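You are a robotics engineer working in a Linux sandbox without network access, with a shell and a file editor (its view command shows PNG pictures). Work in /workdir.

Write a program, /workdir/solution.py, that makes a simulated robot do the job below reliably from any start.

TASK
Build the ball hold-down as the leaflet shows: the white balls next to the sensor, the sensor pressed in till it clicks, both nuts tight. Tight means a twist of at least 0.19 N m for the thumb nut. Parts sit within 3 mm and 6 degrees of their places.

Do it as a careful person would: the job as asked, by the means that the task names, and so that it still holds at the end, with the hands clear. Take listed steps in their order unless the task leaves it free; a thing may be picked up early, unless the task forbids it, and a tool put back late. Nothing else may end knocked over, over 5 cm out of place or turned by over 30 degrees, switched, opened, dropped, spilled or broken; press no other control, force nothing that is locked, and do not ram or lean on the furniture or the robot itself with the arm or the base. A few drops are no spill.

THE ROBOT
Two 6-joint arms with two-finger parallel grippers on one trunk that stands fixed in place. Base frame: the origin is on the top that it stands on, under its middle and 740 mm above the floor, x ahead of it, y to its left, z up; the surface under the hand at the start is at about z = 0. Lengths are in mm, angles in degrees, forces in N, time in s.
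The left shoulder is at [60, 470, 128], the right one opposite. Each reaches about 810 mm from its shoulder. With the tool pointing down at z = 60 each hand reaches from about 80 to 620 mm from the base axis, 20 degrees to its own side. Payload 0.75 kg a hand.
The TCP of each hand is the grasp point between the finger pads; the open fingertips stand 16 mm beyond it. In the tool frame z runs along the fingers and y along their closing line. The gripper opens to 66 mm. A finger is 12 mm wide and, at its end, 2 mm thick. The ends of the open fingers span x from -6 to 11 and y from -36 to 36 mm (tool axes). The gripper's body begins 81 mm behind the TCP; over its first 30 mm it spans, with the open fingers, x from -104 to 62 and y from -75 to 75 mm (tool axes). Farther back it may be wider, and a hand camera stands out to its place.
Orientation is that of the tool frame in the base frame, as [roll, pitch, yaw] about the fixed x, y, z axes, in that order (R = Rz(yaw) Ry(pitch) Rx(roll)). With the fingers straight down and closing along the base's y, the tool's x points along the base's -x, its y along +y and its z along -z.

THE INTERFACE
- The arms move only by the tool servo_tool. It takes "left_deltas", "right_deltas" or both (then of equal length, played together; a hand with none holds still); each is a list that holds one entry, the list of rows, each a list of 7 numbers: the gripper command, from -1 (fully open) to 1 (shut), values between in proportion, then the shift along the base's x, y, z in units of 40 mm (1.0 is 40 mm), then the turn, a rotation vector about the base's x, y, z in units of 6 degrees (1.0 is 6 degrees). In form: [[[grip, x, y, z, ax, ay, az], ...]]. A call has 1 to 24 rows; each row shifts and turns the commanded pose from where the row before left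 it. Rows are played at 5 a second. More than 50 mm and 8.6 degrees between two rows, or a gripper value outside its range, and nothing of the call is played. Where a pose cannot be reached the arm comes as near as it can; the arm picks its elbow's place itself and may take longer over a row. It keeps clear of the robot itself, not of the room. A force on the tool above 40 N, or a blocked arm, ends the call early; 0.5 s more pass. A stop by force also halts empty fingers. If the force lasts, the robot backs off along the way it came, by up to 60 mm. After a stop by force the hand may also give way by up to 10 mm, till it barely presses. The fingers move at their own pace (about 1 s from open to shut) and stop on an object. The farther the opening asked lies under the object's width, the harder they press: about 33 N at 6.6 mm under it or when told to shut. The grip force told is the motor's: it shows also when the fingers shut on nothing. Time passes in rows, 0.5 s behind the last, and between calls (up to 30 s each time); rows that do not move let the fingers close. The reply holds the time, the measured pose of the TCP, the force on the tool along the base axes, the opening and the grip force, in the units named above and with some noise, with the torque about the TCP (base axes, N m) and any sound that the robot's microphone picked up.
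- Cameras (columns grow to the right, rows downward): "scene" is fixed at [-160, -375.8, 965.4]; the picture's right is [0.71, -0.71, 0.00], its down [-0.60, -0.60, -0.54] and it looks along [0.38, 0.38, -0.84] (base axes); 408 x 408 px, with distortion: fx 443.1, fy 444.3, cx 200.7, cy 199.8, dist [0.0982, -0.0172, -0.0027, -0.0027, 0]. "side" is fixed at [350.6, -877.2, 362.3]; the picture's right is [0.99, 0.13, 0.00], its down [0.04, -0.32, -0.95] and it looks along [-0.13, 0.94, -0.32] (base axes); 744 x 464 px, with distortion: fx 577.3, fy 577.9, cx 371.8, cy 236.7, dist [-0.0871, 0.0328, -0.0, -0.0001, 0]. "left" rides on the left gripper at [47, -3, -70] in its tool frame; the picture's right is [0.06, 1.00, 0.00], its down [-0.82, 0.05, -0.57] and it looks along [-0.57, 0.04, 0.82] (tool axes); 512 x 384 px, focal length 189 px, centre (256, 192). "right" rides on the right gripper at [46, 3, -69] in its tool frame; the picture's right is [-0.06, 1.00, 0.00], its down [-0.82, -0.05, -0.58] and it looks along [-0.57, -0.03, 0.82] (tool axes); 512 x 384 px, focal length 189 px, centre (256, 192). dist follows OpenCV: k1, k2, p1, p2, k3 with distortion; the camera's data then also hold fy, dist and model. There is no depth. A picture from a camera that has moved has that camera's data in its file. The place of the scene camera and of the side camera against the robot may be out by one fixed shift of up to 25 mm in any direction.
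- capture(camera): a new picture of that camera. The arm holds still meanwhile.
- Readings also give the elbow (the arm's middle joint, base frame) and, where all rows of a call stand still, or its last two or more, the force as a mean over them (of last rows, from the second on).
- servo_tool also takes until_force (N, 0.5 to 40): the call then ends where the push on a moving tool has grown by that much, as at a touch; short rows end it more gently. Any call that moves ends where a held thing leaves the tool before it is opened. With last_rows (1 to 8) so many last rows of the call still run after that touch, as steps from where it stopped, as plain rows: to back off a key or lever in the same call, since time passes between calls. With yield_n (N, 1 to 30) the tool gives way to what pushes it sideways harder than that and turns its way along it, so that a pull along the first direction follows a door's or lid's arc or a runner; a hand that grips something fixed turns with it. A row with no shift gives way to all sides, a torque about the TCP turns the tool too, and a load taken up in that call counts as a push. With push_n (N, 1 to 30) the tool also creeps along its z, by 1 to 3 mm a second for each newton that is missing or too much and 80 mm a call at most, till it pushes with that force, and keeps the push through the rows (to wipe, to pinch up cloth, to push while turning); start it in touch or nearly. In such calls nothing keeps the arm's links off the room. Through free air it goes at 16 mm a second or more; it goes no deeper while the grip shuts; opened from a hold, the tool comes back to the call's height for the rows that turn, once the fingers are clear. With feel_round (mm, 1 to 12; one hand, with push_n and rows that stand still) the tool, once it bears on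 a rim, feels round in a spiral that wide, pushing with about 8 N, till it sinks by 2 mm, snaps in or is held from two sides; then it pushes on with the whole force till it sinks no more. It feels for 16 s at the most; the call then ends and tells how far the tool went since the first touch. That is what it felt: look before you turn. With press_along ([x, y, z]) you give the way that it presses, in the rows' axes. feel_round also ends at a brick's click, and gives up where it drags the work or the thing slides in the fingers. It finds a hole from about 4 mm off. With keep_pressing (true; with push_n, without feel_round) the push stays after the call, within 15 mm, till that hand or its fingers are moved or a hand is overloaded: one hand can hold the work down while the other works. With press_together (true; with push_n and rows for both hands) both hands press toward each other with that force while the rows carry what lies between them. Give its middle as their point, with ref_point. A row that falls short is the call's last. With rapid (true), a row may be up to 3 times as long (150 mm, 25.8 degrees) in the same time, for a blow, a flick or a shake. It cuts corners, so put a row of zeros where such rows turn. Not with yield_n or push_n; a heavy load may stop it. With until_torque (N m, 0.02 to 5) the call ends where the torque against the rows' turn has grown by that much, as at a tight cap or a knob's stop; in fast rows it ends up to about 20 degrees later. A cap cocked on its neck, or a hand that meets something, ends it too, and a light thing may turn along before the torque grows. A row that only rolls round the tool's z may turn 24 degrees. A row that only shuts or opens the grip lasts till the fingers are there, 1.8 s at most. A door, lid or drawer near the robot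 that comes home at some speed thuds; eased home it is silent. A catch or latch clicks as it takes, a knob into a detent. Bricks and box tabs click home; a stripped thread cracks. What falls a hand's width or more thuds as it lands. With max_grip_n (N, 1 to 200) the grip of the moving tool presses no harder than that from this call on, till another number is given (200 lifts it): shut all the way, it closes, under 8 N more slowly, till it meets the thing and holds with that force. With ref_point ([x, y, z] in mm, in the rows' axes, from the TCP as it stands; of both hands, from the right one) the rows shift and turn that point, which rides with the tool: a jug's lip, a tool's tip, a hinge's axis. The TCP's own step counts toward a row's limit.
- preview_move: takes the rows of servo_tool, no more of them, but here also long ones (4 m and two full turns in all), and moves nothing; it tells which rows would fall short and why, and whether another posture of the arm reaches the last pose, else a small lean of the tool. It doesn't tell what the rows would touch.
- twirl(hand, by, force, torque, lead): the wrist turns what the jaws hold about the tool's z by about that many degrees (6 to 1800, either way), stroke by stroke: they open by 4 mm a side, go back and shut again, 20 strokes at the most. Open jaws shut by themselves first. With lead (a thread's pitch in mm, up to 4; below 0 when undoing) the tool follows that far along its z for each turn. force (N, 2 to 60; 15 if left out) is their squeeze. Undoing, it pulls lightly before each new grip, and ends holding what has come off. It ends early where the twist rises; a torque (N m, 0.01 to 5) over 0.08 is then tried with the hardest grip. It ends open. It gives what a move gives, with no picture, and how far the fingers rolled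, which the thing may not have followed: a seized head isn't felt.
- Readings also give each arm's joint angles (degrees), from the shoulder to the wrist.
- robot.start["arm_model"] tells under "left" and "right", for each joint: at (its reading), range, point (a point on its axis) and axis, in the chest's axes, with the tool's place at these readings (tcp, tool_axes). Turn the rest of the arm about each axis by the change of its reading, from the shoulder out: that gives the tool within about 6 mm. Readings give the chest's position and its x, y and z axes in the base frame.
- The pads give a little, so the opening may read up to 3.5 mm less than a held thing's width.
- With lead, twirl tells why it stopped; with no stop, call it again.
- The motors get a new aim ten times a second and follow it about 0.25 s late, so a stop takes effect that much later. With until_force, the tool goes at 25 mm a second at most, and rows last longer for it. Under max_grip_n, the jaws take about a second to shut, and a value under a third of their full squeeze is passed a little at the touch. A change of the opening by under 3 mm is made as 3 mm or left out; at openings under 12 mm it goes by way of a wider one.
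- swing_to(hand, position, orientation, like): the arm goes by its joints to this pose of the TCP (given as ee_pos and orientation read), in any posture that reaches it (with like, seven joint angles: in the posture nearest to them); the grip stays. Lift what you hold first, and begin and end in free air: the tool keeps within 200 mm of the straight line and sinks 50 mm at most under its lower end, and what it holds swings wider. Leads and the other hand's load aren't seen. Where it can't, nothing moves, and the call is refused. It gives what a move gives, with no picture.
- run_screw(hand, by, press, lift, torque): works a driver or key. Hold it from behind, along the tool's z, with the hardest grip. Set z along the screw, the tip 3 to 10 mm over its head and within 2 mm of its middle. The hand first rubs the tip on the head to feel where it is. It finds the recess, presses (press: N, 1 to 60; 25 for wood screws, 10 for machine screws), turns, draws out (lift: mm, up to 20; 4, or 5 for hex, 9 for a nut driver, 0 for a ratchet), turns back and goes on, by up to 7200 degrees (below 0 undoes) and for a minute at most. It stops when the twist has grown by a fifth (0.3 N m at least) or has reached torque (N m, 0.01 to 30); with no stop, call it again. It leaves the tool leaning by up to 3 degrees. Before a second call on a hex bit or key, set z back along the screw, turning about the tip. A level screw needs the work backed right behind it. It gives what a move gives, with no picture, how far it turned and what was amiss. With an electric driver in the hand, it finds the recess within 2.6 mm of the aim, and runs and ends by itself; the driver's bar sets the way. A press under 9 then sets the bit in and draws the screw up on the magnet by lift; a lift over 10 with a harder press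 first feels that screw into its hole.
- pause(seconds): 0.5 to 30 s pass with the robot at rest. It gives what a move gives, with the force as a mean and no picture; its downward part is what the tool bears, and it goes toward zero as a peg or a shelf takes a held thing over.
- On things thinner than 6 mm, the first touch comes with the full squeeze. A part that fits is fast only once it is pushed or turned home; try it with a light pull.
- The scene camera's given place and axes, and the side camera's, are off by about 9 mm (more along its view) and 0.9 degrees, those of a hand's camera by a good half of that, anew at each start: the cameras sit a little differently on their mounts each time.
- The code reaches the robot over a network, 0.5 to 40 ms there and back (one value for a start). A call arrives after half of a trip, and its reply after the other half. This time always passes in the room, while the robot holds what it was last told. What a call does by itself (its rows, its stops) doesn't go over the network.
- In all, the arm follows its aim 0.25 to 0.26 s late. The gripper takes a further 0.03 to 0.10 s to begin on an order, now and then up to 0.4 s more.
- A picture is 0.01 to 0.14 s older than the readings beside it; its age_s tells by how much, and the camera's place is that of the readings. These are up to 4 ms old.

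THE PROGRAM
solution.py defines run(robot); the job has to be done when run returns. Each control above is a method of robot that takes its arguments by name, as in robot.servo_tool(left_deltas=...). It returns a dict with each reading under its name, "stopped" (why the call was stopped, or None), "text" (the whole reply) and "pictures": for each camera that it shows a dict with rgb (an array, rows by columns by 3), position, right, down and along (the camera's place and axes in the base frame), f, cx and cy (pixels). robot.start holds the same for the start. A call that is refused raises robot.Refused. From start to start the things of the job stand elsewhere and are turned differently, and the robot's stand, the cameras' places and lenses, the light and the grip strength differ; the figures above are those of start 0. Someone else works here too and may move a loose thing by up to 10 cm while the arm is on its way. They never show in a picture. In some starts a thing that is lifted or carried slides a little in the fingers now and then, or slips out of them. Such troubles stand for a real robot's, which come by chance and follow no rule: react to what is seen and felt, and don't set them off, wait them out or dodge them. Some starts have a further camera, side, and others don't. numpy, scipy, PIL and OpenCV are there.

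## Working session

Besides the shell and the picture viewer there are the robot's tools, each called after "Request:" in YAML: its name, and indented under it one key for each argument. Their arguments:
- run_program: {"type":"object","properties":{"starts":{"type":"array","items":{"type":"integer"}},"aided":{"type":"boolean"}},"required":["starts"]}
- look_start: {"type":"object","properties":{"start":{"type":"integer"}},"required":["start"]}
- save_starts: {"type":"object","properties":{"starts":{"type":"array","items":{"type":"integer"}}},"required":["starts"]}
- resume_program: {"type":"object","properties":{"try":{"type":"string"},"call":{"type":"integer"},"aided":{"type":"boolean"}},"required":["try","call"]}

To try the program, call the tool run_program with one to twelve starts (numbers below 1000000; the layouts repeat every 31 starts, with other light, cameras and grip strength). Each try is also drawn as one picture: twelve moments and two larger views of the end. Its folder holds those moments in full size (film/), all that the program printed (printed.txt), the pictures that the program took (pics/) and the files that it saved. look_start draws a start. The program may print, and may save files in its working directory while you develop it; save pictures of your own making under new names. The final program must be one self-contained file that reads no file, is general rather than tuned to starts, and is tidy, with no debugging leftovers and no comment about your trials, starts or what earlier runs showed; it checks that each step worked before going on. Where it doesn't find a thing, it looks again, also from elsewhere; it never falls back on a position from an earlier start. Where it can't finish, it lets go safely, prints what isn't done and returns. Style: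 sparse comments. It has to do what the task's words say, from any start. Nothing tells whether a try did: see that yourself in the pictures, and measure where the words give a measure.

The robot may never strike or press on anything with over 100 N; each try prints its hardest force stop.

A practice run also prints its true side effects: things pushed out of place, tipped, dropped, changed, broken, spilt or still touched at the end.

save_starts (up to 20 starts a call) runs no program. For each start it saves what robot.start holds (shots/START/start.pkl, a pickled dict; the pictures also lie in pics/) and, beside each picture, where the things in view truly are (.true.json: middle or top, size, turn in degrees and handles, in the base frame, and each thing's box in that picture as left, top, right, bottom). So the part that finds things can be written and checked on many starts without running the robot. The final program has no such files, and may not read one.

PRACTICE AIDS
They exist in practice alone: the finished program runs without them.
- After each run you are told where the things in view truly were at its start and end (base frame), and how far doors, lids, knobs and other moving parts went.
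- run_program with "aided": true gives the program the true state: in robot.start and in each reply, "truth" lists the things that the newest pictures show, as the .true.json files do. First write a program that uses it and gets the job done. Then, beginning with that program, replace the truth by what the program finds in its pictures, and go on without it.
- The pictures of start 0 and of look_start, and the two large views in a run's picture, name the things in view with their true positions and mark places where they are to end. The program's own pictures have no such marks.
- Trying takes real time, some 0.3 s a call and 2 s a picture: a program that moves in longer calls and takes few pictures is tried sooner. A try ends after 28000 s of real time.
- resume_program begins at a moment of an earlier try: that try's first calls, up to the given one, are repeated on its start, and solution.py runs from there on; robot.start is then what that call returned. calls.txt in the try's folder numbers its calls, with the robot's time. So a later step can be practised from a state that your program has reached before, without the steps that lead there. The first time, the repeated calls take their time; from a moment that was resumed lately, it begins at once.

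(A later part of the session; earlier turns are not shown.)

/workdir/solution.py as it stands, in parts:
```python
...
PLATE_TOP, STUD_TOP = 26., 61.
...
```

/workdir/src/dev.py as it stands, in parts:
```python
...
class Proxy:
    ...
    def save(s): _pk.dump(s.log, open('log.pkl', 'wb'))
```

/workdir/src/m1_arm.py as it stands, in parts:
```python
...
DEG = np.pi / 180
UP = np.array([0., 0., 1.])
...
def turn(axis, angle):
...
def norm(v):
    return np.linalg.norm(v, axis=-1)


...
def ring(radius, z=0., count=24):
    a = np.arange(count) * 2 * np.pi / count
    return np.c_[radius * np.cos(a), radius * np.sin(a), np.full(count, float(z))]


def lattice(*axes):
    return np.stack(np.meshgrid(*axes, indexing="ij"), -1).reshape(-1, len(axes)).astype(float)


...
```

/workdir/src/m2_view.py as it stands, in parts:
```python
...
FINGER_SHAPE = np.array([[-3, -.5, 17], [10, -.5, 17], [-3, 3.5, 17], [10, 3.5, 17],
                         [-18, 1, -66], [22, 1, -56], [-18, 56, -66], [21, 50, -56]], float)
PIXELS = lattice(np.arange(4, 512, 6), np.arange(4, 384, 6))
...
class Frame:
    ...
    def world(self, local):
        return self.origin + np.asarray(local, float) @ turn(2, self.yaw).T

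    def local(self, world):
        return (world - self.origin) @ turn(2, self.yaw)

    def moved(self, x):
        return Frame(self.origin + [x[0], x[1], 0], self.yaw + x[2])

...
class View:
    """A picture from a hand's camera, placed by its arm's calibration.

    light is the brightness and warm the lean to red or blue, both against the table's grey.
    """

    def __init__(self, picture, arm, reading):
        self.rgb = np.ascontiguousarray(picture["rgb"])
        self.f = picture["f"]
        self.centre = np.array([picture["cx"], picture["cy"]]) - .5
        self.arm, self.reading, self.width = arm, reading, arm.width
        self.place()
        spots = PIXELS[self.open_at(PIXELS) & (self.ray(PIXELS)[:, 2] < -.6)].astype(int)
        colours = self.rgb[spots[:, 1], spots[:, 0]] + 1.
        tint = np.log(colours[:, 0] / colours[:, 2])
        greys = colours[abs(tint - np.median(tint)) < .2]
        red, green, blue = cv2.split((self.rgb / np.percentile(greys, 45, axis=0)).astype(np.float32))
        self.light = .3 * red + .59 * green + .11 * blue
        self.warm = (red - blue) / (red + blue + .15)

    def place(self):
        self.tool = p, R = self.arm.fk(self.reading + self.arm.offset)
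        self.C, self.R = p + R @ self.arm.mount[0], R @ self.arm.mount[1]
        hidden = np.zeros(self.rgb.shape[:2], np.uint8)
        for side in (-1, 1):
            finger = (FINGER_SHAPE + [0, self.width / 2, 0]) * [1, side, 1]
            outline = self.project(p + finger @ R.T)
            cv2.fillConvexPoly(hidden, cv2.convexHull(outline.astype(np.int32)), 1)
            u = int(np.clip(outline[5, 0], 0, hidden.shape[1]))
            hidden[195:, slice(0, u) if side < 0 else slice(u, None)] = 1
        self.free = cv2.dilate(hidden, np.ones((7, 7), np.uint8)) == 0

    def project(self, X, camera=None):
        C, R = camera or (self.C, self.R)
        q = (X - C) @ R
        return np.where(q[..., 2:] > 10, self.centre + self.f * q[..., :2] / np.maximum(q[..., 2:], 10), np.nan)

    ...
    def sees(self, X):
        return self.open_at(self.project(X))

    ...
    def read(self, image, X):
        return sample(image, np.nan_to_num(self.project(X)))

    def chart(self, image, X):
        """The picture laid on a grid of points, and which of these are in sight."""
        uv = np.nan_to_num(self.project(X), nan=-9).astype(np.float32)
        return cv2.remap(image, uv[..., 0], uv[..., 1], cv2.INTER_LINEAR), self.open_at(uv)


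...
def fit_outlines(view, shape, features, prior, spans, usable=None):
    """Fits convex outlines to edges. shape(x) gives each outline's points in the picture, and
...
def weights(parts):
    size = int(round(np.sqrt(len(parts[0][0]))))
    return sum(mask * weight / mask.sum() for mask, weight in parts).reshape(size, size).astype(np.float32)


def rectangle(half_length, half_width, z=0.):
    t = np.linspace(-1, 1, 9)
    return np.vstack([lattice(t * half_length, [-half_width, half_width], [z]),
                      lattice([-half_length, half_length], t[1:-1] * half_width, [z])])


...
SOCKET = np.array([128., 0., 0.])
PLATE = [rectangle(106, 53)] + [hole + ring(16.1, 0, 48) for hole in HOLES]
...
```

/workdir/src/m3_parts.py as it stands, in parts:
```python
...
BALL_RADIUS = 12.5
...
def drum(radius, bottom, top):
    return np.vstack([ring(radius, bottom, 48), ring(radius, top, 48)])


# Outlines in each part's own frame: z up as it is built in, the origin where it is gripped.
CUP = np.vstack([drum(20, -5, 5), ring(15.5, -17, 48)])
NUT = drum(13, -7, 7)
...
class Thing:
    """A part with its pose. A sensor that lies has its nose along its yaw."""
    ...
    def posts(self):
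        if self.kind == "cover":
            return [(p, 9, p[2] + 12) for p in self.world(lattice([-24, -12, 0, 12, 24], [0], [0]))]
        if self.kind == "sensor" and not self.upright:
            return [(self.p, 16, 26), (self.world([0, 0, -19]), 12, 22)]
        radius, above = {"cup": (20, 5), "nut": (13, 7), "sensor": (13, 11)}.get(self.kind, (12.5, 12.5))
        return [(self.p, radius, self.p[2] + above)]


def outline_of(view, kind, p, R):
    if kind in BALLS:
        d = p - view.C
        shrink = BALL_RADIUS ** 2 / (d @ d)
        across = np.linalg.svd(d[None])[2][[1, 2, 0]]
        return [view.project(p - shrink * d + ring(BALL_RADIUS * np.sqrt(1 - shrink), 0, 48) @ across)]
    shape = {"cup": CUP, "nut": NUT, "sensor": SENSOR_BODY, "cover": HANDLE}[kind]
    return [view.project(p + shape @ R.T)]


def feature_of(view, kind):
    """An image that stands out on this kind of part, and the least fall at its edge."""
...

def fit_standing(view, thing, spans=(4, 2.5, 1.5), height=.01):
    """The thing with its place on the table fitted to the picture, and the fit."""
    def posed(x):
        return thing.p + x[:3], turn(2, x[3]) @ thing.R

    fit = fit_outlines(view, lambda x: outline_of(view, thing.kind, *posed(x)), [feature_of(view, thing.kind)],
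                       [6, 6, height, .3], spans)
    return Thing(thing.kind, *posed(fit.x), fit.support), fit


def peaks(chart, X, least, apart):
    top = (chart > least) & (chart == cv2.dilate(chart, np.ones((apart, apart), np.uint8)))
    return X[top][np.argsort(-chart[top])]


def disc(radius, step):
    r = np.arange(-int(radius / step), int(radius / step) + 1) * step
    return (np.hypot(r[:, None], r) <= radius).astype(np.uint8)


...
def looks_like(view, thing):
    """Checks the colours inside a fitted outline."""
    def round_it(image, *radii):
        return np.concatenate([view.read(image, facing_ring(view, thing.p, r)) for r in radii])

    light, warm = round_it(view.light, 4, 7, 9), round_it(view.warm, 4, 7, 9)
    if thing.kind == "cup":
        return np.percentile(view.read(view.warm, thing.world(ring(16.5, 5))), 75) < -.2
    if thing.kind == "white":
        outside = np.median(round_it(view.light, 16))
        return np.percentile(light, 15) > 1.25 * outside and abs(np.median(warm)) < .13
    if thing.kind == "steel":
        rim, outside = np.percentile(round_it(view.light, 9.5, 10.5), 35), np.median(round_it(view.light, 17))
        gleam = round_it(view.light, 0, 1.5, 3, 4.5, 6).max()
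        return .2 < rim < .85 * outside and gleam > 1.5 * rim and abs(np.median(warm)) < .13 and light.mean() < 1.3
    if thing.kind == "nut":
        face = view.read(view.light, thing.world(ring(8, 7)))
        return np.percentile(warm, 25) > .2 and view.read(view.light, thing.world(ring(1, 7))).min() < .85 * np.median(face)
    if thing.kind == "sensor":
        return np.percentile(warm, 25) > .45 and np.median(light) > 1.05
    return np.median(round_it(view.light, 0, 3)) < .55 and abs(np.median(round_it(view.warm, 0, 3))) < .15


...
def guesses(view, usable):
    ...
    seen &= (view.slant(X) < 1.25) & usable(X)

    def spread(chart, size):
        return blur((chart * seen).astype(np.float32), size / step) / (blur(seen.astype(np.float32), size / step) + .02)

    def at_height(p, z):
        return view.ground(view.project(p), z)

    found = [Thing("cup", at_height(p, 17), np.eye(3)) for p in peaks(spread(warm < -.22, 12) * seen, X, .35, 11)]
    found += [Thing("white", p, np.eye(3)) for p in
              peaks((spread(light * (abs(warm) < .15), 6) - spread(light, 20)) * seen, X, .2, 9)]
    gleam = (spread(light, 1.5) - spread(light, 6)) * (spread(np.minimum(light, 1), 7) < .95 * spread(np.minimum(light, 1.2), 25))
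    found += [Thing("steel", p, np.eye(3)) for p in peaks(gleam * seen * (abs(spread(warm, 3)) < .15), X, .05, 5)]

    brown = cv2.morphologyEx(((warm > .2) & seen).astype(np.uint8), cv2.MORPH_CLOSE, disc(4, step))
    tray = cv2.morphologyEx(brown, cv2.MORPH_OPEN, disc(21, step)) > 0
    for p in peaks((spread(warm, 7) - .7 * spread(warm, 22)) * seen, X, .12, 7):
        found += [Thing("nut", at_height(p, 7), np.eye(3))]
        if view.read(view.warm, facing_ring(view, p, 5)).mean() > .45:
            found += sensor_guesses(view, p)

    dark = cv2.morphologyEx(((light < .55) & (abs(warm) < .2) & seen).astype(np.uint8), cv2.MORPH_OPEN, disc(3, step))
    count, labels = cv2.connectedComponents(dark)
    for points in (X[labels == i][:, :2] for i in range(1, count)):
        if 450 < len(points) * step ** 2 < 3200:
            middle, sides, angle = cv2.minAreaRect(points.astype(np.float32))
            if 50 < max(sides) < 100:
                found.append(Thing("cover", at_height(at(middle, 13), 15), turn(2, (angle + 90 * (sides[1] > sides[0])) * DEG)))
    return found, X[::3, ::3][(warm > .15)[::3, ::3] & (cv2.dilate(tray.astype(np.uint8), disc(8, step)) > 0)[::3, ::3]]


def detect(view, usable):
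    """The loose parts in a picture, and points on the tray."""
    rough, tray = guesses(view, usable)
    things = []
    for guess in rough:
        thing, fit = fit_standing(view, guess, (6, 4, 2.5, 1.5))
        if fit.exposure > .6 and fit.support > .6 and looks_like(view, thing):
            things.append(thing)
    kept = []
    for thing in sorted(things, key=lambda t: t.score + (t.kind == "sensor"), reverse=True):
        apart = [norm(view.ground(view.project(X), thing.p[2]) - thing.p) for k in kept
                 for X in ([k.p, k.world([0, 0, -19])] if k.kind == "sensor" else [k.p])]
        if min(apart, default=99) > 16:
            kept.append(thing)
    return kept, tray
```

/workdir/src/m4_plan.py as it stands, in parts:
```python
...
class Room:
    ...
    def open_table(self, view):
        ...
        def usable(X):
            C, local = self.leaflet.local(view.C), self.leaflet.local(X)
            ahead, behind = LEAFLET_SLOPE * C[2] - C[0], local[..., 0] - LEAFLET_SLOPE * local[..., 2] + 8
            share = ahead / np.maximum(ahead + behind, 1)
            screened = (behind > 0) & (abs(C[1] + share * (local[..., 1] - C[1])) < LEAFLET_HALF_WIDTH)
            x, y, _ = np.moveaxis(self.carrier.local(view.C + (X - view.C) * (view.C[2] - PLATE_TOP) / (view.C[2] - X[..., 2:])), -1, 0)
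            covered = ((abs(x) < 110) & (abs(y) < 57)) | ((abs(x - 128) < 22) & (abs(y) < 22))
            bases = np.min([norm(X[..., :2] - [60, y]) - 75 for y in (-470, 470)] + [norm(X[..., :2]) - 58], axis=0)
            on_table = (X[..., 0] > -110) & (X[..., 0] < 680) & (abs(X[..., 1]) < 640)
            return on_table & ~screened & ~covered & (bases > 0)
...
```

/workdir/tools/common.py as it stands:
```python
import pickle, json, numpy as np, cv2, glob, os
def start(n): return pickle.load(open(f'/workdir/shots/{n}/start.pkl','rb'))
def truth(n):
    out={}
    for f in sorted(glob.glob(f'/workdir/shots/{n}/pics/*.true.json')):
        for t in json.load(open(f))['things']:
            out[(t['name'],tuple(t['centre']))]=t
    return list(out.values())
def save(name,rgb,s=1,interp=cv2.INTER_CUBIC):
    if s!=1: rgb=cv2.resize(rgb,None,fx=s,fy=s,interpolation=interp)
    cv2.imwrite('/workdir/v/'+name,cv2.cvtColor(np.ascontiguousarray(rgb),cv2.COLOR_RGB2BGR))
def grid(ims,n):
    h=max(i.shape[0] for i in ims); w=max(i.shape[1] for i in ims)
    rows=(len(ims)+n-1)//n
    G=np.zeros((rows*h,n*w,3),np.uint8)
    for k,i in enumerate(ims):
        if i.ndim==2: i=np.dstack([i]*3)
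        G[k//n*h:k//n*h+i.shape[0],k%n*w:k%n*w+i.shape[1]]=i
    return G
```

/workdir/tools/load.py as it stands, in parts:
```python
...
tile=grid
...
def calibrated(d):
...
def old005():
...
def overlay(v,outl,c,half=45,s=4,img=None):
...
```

View /workdir/v/a.png

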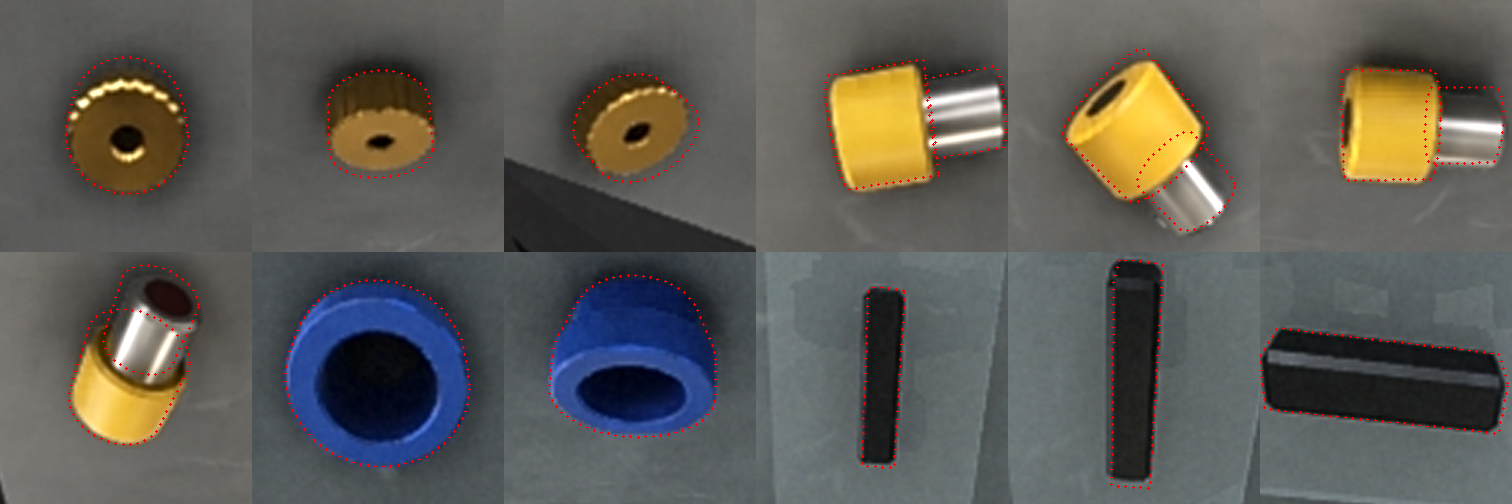

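```bash
cd /workdir/src; python - <<'E'
s=open('m2_view.py').read()
s=s.replace('''        self.warm = (red - blue) / (red + blue + .15)
''','''        self.red = red - blue
        self.warm = self.red / (red + blue + .15)
''').replace('''    light is the brightness and warm the lean to red or blue, both against the table's grey.
''','''    Against the table's grey, light is the brightness, red the excess of red over blue, warm that as a share.
''')
s=s.replace("uv = np.nan_to_num(self.project(X), nan=-9).astype(np.float32)","uv = np.nan_to_num(self.project(X), nan=-9).clip(-9, 9999).astype(np.float32)")
open('m2_view.py','w').write(s)
E
cd ../tools; cat > t.py <<'E'
from load import *
r=old005(); ims=[]
def multi(kind,ns,p0,R0,shape,feat,prior,names):
    for n in ns:
        v=r.V[n]; th,f0=fit_standing(v,Thing(kind,np.array(p0,float),R0),(10,6,4,2.5,1.5))
        sh=lambda x:[v.project(th.p+x[:3]+s@(turn(2,x[3])@th.R).T) for s in shape(x[4:])]
        f=fit_outlines(v,sh,feat(v),[3,3,.01,.2]+prior,(4,2.5,1.5,1.5)); print(kind,n,th.p+f.x[:3],round(f.x[3]/DEG),names,f.x[4:],f.matched/f.seen,round(norm(v.C-th.p)))
        ims.append(overlay(v,sh(f.x),th.p,42,3))
multi('nut',[82,86,66],[401,-284,7],np.eye(3),lambda y:[ring(13+y[0],7,48),ring(3+y[1],7,24)],lambda v:[(v.red,.05),(-v.light,.05)],[2,2],'r,hole')
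multi('sensor',[66,70,74,78],[373,-373,13],turn(2,97*DEG)@LYING,lambda y:[drum(13+y[0],-10-y[1],10+y[1])],lambda v:[(v.red,.1)],[2,3],'r,halflen')
multi('cup',[50,54,58],[395,256,17],np.eye(3),lambda y:[drum(20+y[0],-5+y[1],5),ring(13+y[2],5,48)],lambda v:[(-v.red,.05),(v.red,.05)],[2,2,2],'r,fl,bore') if 0 else None
for n,p in((50,[395,256,17]),(54,[395,256,17]),(58,[189,254,17])): multi('cup',[n],p,np.eye(3),lambda y:[drum(20+y[0],-5+y[1],5),ring(13+y[2],5,48)],lambda v:[(-v.red,.05),(v.red,.05)],[2,2,2],'r,fl,bore')
for n in(100,104):
    v=r.V[n]; c=r.found
    f0=fit_outlines(v,lambda x:[v.project(c.moved(x).world(p)) for p in PLATE],[(v.light,.06)]+[(-v.light,.06)]*6,[3,3,.02],(4,2.5,1.5)); c=c.moved(f0.x)
    sh=lambda x:[v.project(c.world(SOCKET+[x[0],x[1],0]+ring(9+x[2],0,48)))]
    f=fit_outlines(v,sh,[(-v.light,.02)],[2,2,2],(4,2.5,1.5)); print('socket',f0.x,f0.support,f.x,f.support); v.rgb=(255*(v.rgb/255)**.6).astype(np.uint8); ims.append(overlay(v,sh(f.x),c.world(SOCKET-[12,0,0]),63,2))
save('a.png',tile(ims,6))
E
python t.py
```

```text
nut 82 [ 405.44 -281.33    7.  ] -10 r,hole [-0.32  0.23] [0.96 0.96] 131
nut 86 [ 409.01 -280.49    7.  ] 4 r,hole [-0.07 -0.07] [1. 1.] 150
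nut 66 [ 406.25 -281.83    7.  ] -1 r,hole [-0.14  0.02] [1. 1.] 185
sensor 66 [ 376.23 -374.44   13.  ] 0 r,halflen [-0.09 -0.19] [0.96] 141
sensor 70 [ 376.19 -374.46   13.  ] -4 r,halflen [-0.11 -0.51] [0.94] 140
sensor 74 [ 379.73 -374.26   13.  ] -8 r,halflen [-0.05 -0.42] [0.86] 151
sensor 78 [ 375.63 -374.79   13.  ] -2 r,halflen [-0.06 -1.16] [0.72] 152
cup 50 [395.97 260.16  17.  ] -4 r,fl,bore [-0.15  0.75 -0.13] [0.97 0.92] 135
cup 54 [396.52 260.67  17.  ] 0 r,fl,bore [-0.22  0.17 -0.53] [0.86 0.91] 146
cup 58 [189.43 256.71  17.  ] -6 r,fl,bore [-0.24 -0.2   0.09] [0.95 0.96] 138
socket [ 0.4  -0.84  0.  ] 0.9663608562691132 [-0.45 -0.42 -0.29] 0.6666666666666666
socket [ 2.74  1.06 -0.  ] 0.8986175115207373 [ 0.19  0.23 -0.08] 1.0
```

View /workdir/v/a.png

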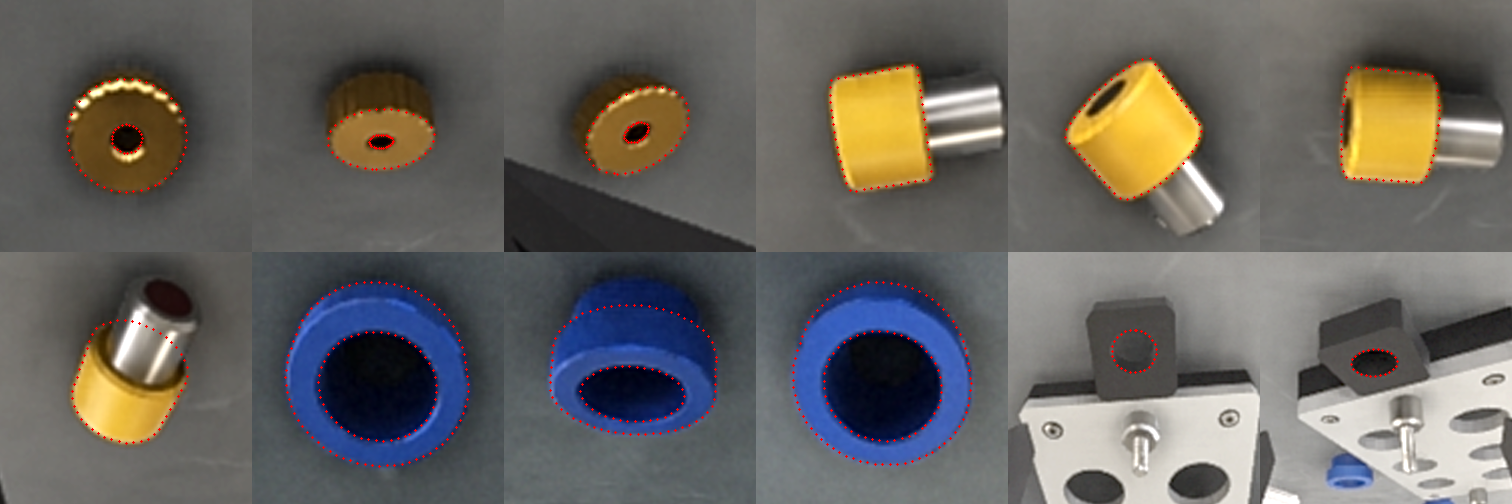

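```bash
cd /workdir/src; python - <<'E'
s=open('m3_parts.py').read()
a=s.index("CUP = np"); b=s.index("LYING =")
s=s[:a]+'''OUTLINES = {"cup": [drum(19.85, -5, 5), ring(12.9, 5, 48)],
            "nut": [ring(12.85, 7, 48), ring(3, 7, 24)],
            "sensor": [drum(12.9, -9.8, 9.8)],
            "cover": [lattice([-29.5, 29.5], [-6, 6], [-12, 12])]}
HEIGHT = {"cup": 17., "nut": 7., "sensor": 28., "cover": 15., "steel": BALL_RADIUS, "white": BALL_RADIUS}
'''+s[b:]
a=s.index("    shape = {\"cup\": CUP"); b=s.index("def fit_standing")
s=s[:a]+'''    return [view.project(p + outline @ R.T) for outline in OUTLINES[kind]]


def features_of(view, kind):
    """For each of a part's outlines, an image that is higher inside it and the least fall at its edge."""
    if kind == "cup":
        return [(-view.red, .05), (view.red, .05)]
    if kind == "nut":
        return [(view.red, .05), (-view.light, .04)]
    if kind == "sensor":
        return [(view.red, .1)]
    if kind == "white":
        return [(view.light, .1)]
    if kind == "steel":
        return [(-np.minimum(view.light, 1.1) - view.warm, .04)]
    return [(-view.light, .08)]


'''+s[b:]
s=s.replace("[feature_of(view, thing.kind)]","features_of(view, thing.kind)").replace('"sensor": (13, 11)','"sensor": (13, 10)')
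s=s.replace('''        face = view.read(view.light, thing.world(ring(8, 7)))
        return np.percentile(warm, 25) > .2 and view.read(view.light, thing.world(ring(1, 7))).min() < .85 * np.median(face)
''','''        face, hole = thing.world(ring(8, 7)), view.read(view.light, thing.world(ring(1, 7))).min()
        return np.percentile(view.read(view.warm, face), 25) > .2 and hole < .9 * np.median(view.read(view.light, face))
''')
s=s.replace('''[Thing("nut", at_height(p, 7), np.eye(3))]''','''[Thing("nut", at_height(p, 12) - 5 * UP, np.eye(3))]''')
open('m3_parts.py','w').write(s)
s=open('m4_plan.py').read()
a=s.index("            x, y, _ = np.moveaxis(self.carrier.local(view.C"); b=s.index("            bases =")
s=s[:a]+'''            covered = np.zeros(X.shape[:-1], bool)
            for z in (0, PLATE_TOP):
                x, y, _ = np.moveaxis(self.carrier.local(view.C + (X - view.C) * (view.C[2] - z) / (view.C[2] - X[..., 2:])), -1, 0)
                covered |= ((abs(x) < 112) & (abs(y) < 59)) | ((abs(x - 128) < 23) & (abs(y) < 23))
'''+s[b:]
open('m4_plan.py','w').write(s)
E
cd ../tools; python det.py
```

```text
008_start0 [] [([375, -373, 13], 98, 0.96), ([374, -373, 13], 97, 1.0)]
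008_start2 [] [([381, -370, 13], 26, 1.0), ([382, -367, 13], 28, 0.97)]
008_start5 [] [([438, -334, 13], 95, 1.0), ([438, -336, 13], 92, 1.0)]
008_start6 [('cover', array([506.99, 381.69,  14.  ]))] [([369, -348, 13], -45, 1.0), ([372, -348, 13], -50, 0.77)]
008_start12 [] [([388, -400, 13], -124, 1.0)]
008_start14 [] [([360, -384, 13], 33, 0.92), ([362, -381, 13], 33, 0.97)]
008_start20 [] [([369, -300, 13], -6, 0.88), ([368, -300, 13], -4, 0.93), ([370, -300, 13], 18, 0.83), ([368, -299, 13], -1, 0.96), ([368, -299, 13], -2, 0.92)]
008_start21 [] []
008_start24 [] []
008_start25 [] [([352, -252, 13], 172, 0.88), ([351, -252, 13], 177, 0.71), ([351, -251, 13], 176, 0.65)]
008_start26 [] [([464, -319, 13], 29, 0.97), ([462, -321, 13], 36, 1.0)]
008_start27 [] [([310, -354, 13], 146, 1.0), ([311, -352, 13], 143, 1.0)]
{'steel': [244, 5, 5], 'white': [143, 3, 0], 'nut': [165, 1, 0], 'sensor': [23, 0, 1], 'cup': [369, 10, 0], 'cover': [18, 2, 1]} 0.3718119968067516 {'steel': array([2.01, 5.45]), 'white': array([1.87, 4.82]), 'nut': array([2.45, 5.12]), 'cup': array([2.09, 3.94]), 'cover': array([2.63, 5.35])}<string>:272: RuntimeWarning: invalid value encountered in cast
```

View /workdir/v/a.png

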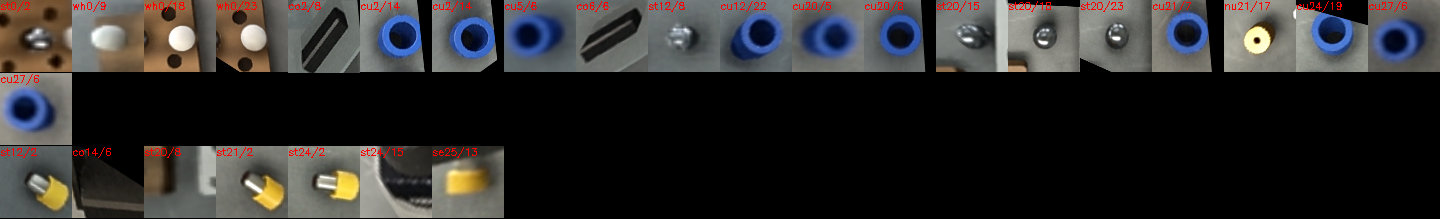

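```bash
cd /workdir/src; python - <<'E'
s=open('m3_parts.py').read()
s=s.replace('''HEIGHT = {''','''NOSE = drum(9.5, -28, -10)
HEIGHT = {''')
s=s.replace('''def fit_standing(view, thing, spans=(4, 2.5, 1.5), height=.01):
    """The thing with its place on the table fitted to the picture, and the fit."""
    def posed(x):
        return thing.p + x[:3], turn(2, x[3]) @ thing.R

    fit = fit_outlines(view, lambda x: outline_of(view, thing.kind, *posed(x)), features_of(view, thing.kind),
                       [6, 6, height, .3], spans)
    return Thing(thing.kind, *posed(fit.x), fit.support), fit
''','''def outside_of(corners, margin=1.5):
    """A test for the pixels that lie clear of the hull of these ones."""
    hull = cv2.convexHull(np.nan_to_num(corners).astype(np.float32))
    return lambda uv: np.array([cv2.pointPolygonTest(hull, tuple(p), True) < -margin for p in uv.tolist()], bool)


def fit_thing(view, thing, posed, prior, spans):
    """The thing as posed(x) fits it to the picture, and that fit."""
    nose_first = thing.kind == "sensor" and (view.C - thing.p) @ thing.R[:, 2] < 0
    fit = fit_outlines(view, lambda x: outline_of(view, thing.kind, *posed(x)), features_of(view, thing.kind),
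                       prior, spans, outside_of(view.project(thing.world(NOSE))) if nose_first else None)
    return Thing(thing.kind, *posed(fit.x), fit.support), fit


def fit_standing(view, thing, spans=(6, 4, 2.5, 1.5), height=.01):
    return fit_thing(view, thing, lambda x: (thing.p + x[:3], turn(2, x[3]) @ thing.R), [6, 6, height, .3], spans)
''')
s=s.replace('''    found = [Thing("cup", at_height(p, 17), np.eye(3)) for p in peaks(spread(warm < -.22, 12) * seen, X, .35, 11)]
''','''    r = norm(lattice(*[np.arange(-28, 29, step)] * 2))
    rim = weights([((r > 14) & (r < 20), 1.), (r < 11, -.6), ((r > 22) & (r < 28), -.4)])
    blue = cv2.filter2D(np.clip(-view.chart(view.red, X)[0], 0, .8) * seen, -1, rim) * (spread(warm, 10) < -.15)
    found = [Thing("cup", at_height(p, 22) - 5 * UP, np.eye(3)) for p in peaks(blue, X, .1, 11)]
''')
s=s.replace('''    dark = cv2.morphologyEx(((light < .55) & (abs(warm) < .2) & seen).astype(np.uint8), cv2.MORPH_OPEN, disc(3, step))
''','''    dark = cv2.morphologyEx(((light < .55) & (abs(warm) < .2) & seen).astype(np.uint8), cv2.MORPH_CLOSE, disc(4, step))
    dark = cv2.morphologyEx(dark, cv2.MORPH_OPEN, disc(3, step))
''')
s=s.replace('''    return np.median(round_it(view.light, 0, 3)) < .55 and abs(np.median(round_it(view.warm, 0, 3))) < .15
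''','''    pane = thing.world(rectangle(60, 34, -12))
    pane = view.read(view.light, pane[view.sees(pane)])
    return np.median(round_it(view.light, 0, 3)) < .6 and len(pane) > 8 and np.percentile(pane, 30) > .7
''')
s=s.replace("thing, fit = fit_standing(view, guess, (6, 4, 2.5, 1.5))\n        if fit.exposure > .6 and","thing, fit = fit_standing(view, guess)\n        if fit.exposure > .55 and")
s=s.replace("and light.mean() < 1.3","and light.mean() < 1.3 and outside > .6")
open('m3_parts.py','w').write(s)
s=open('m2_view.py').read()
s=s.replace("cv2.convexHull(outline.astype(np.int32))","cv2.convexHull(outline[np.isfinite(outline[:, 0])].astype(np.int32))")
s=s.replace("            u = int(np.clip(outline[5, 0], 0, hidden.shape[1]))\n","            u = int(np.clip(outline[0, 0] + 40 * side, 0, hidden.shape[1]))\n")
s=s.replace("[-18, 1, -66], [22, 1, -56], [-18, 56, -66], [21, 50, -56]]","[-18, 1, -66], [20, 1, -52], [-18, 56, -66], [20, 46, -52]]")
s=s.replace("outline[0, 0] + 40 * side","outline[0, 0] + 110 * side")
open('m2_view.py','w').write(s)
E
cd ../tools; python det.py | cut -c1-200; cat > t.py <<'E'
from load import *
ims=[]
for d in ['008_start5','008_start21','008_start24']:
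    r=calibrated(d)
    for v in (r.views[4],r.views[8]):
        im=np.clip(v.rgb*1.5,0,255).astype(np.uint8); cs,_=cv2.findContours(v.free.astype(np.uint8),cv2.RETR_LIST,cv2.CHAIN_APPROX_SIMPLE); cv2.drawContours(im,cs,-1,(255,0,0),1); ims.append(im[100:])
a=cv2.imread('/workdir/v/a.png')[...,::-1]; g=cv2.resize(tile(ims,3),None,fx=.9,fy=.9,interpolation=cv2.INTER_AREA); save('a.png',np.vstack([a[:,:g.shape[1]],g]))
E
python t.py
```

```text
008_start0 [] [([375, -373, 13], 98, 0.96), ([374, -373, 13], 97, 1.0)]
008_start2 [] [([381, -370, 13], 26, 1.0), ([382, -367, 13], 28, 0.97)]
008_start5 [] [([438, -334, 13], 95, 1.0), ([438, -336, 13], 92, 1.0)]
008_start6 [('cover', array([506.99, 381.69,  14.  ]))] [([369, -348, 13], -48, 1.0), ([372, -348, 13], -50, 0.77)]
008_start12 [] [([388, -400, 13], -125, 1.0)]
008_start14 [] [([360, -384, 13], 33, 0.92), ([362, -381, 13], 33, 0.97)]
008_start20 [] [([369, -300, 13], -6, 0.88), ([368, -300, 13], -4, 0.93), ([368, -300, 13], 12, 1.0), ([368, -299, 13], -1, 0.96), ([368, -299, 13], -2, 0.92)]
008_start21 [] []
008_start24 [] []
008_start25 [] [([351, -252, 13], 176, 0.94), ([351, -252, 13], 179, 0.88), ([351, -251, 13], 177, 0.7)]
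008_start26 [] [([464, -319, 13], 29, 0.97), ([462, -321, 13], 32, 1.0)]
008_start27 [] [([310, -354, 13], 146, 1.0), ([311, -352, 13], 143, 1.0)]
{'steel': [242, 7, 5], 'white': [144, 3, 0], 'nut': [165, 1, 0], 'sensor': [23, 0, 1], 'cup': [390, 6, 0], 'cover': [18, 2, 0]} 0.4235699781865785 {'steel': array([2.05, 5.46]), 'white': array([1.88, 
```

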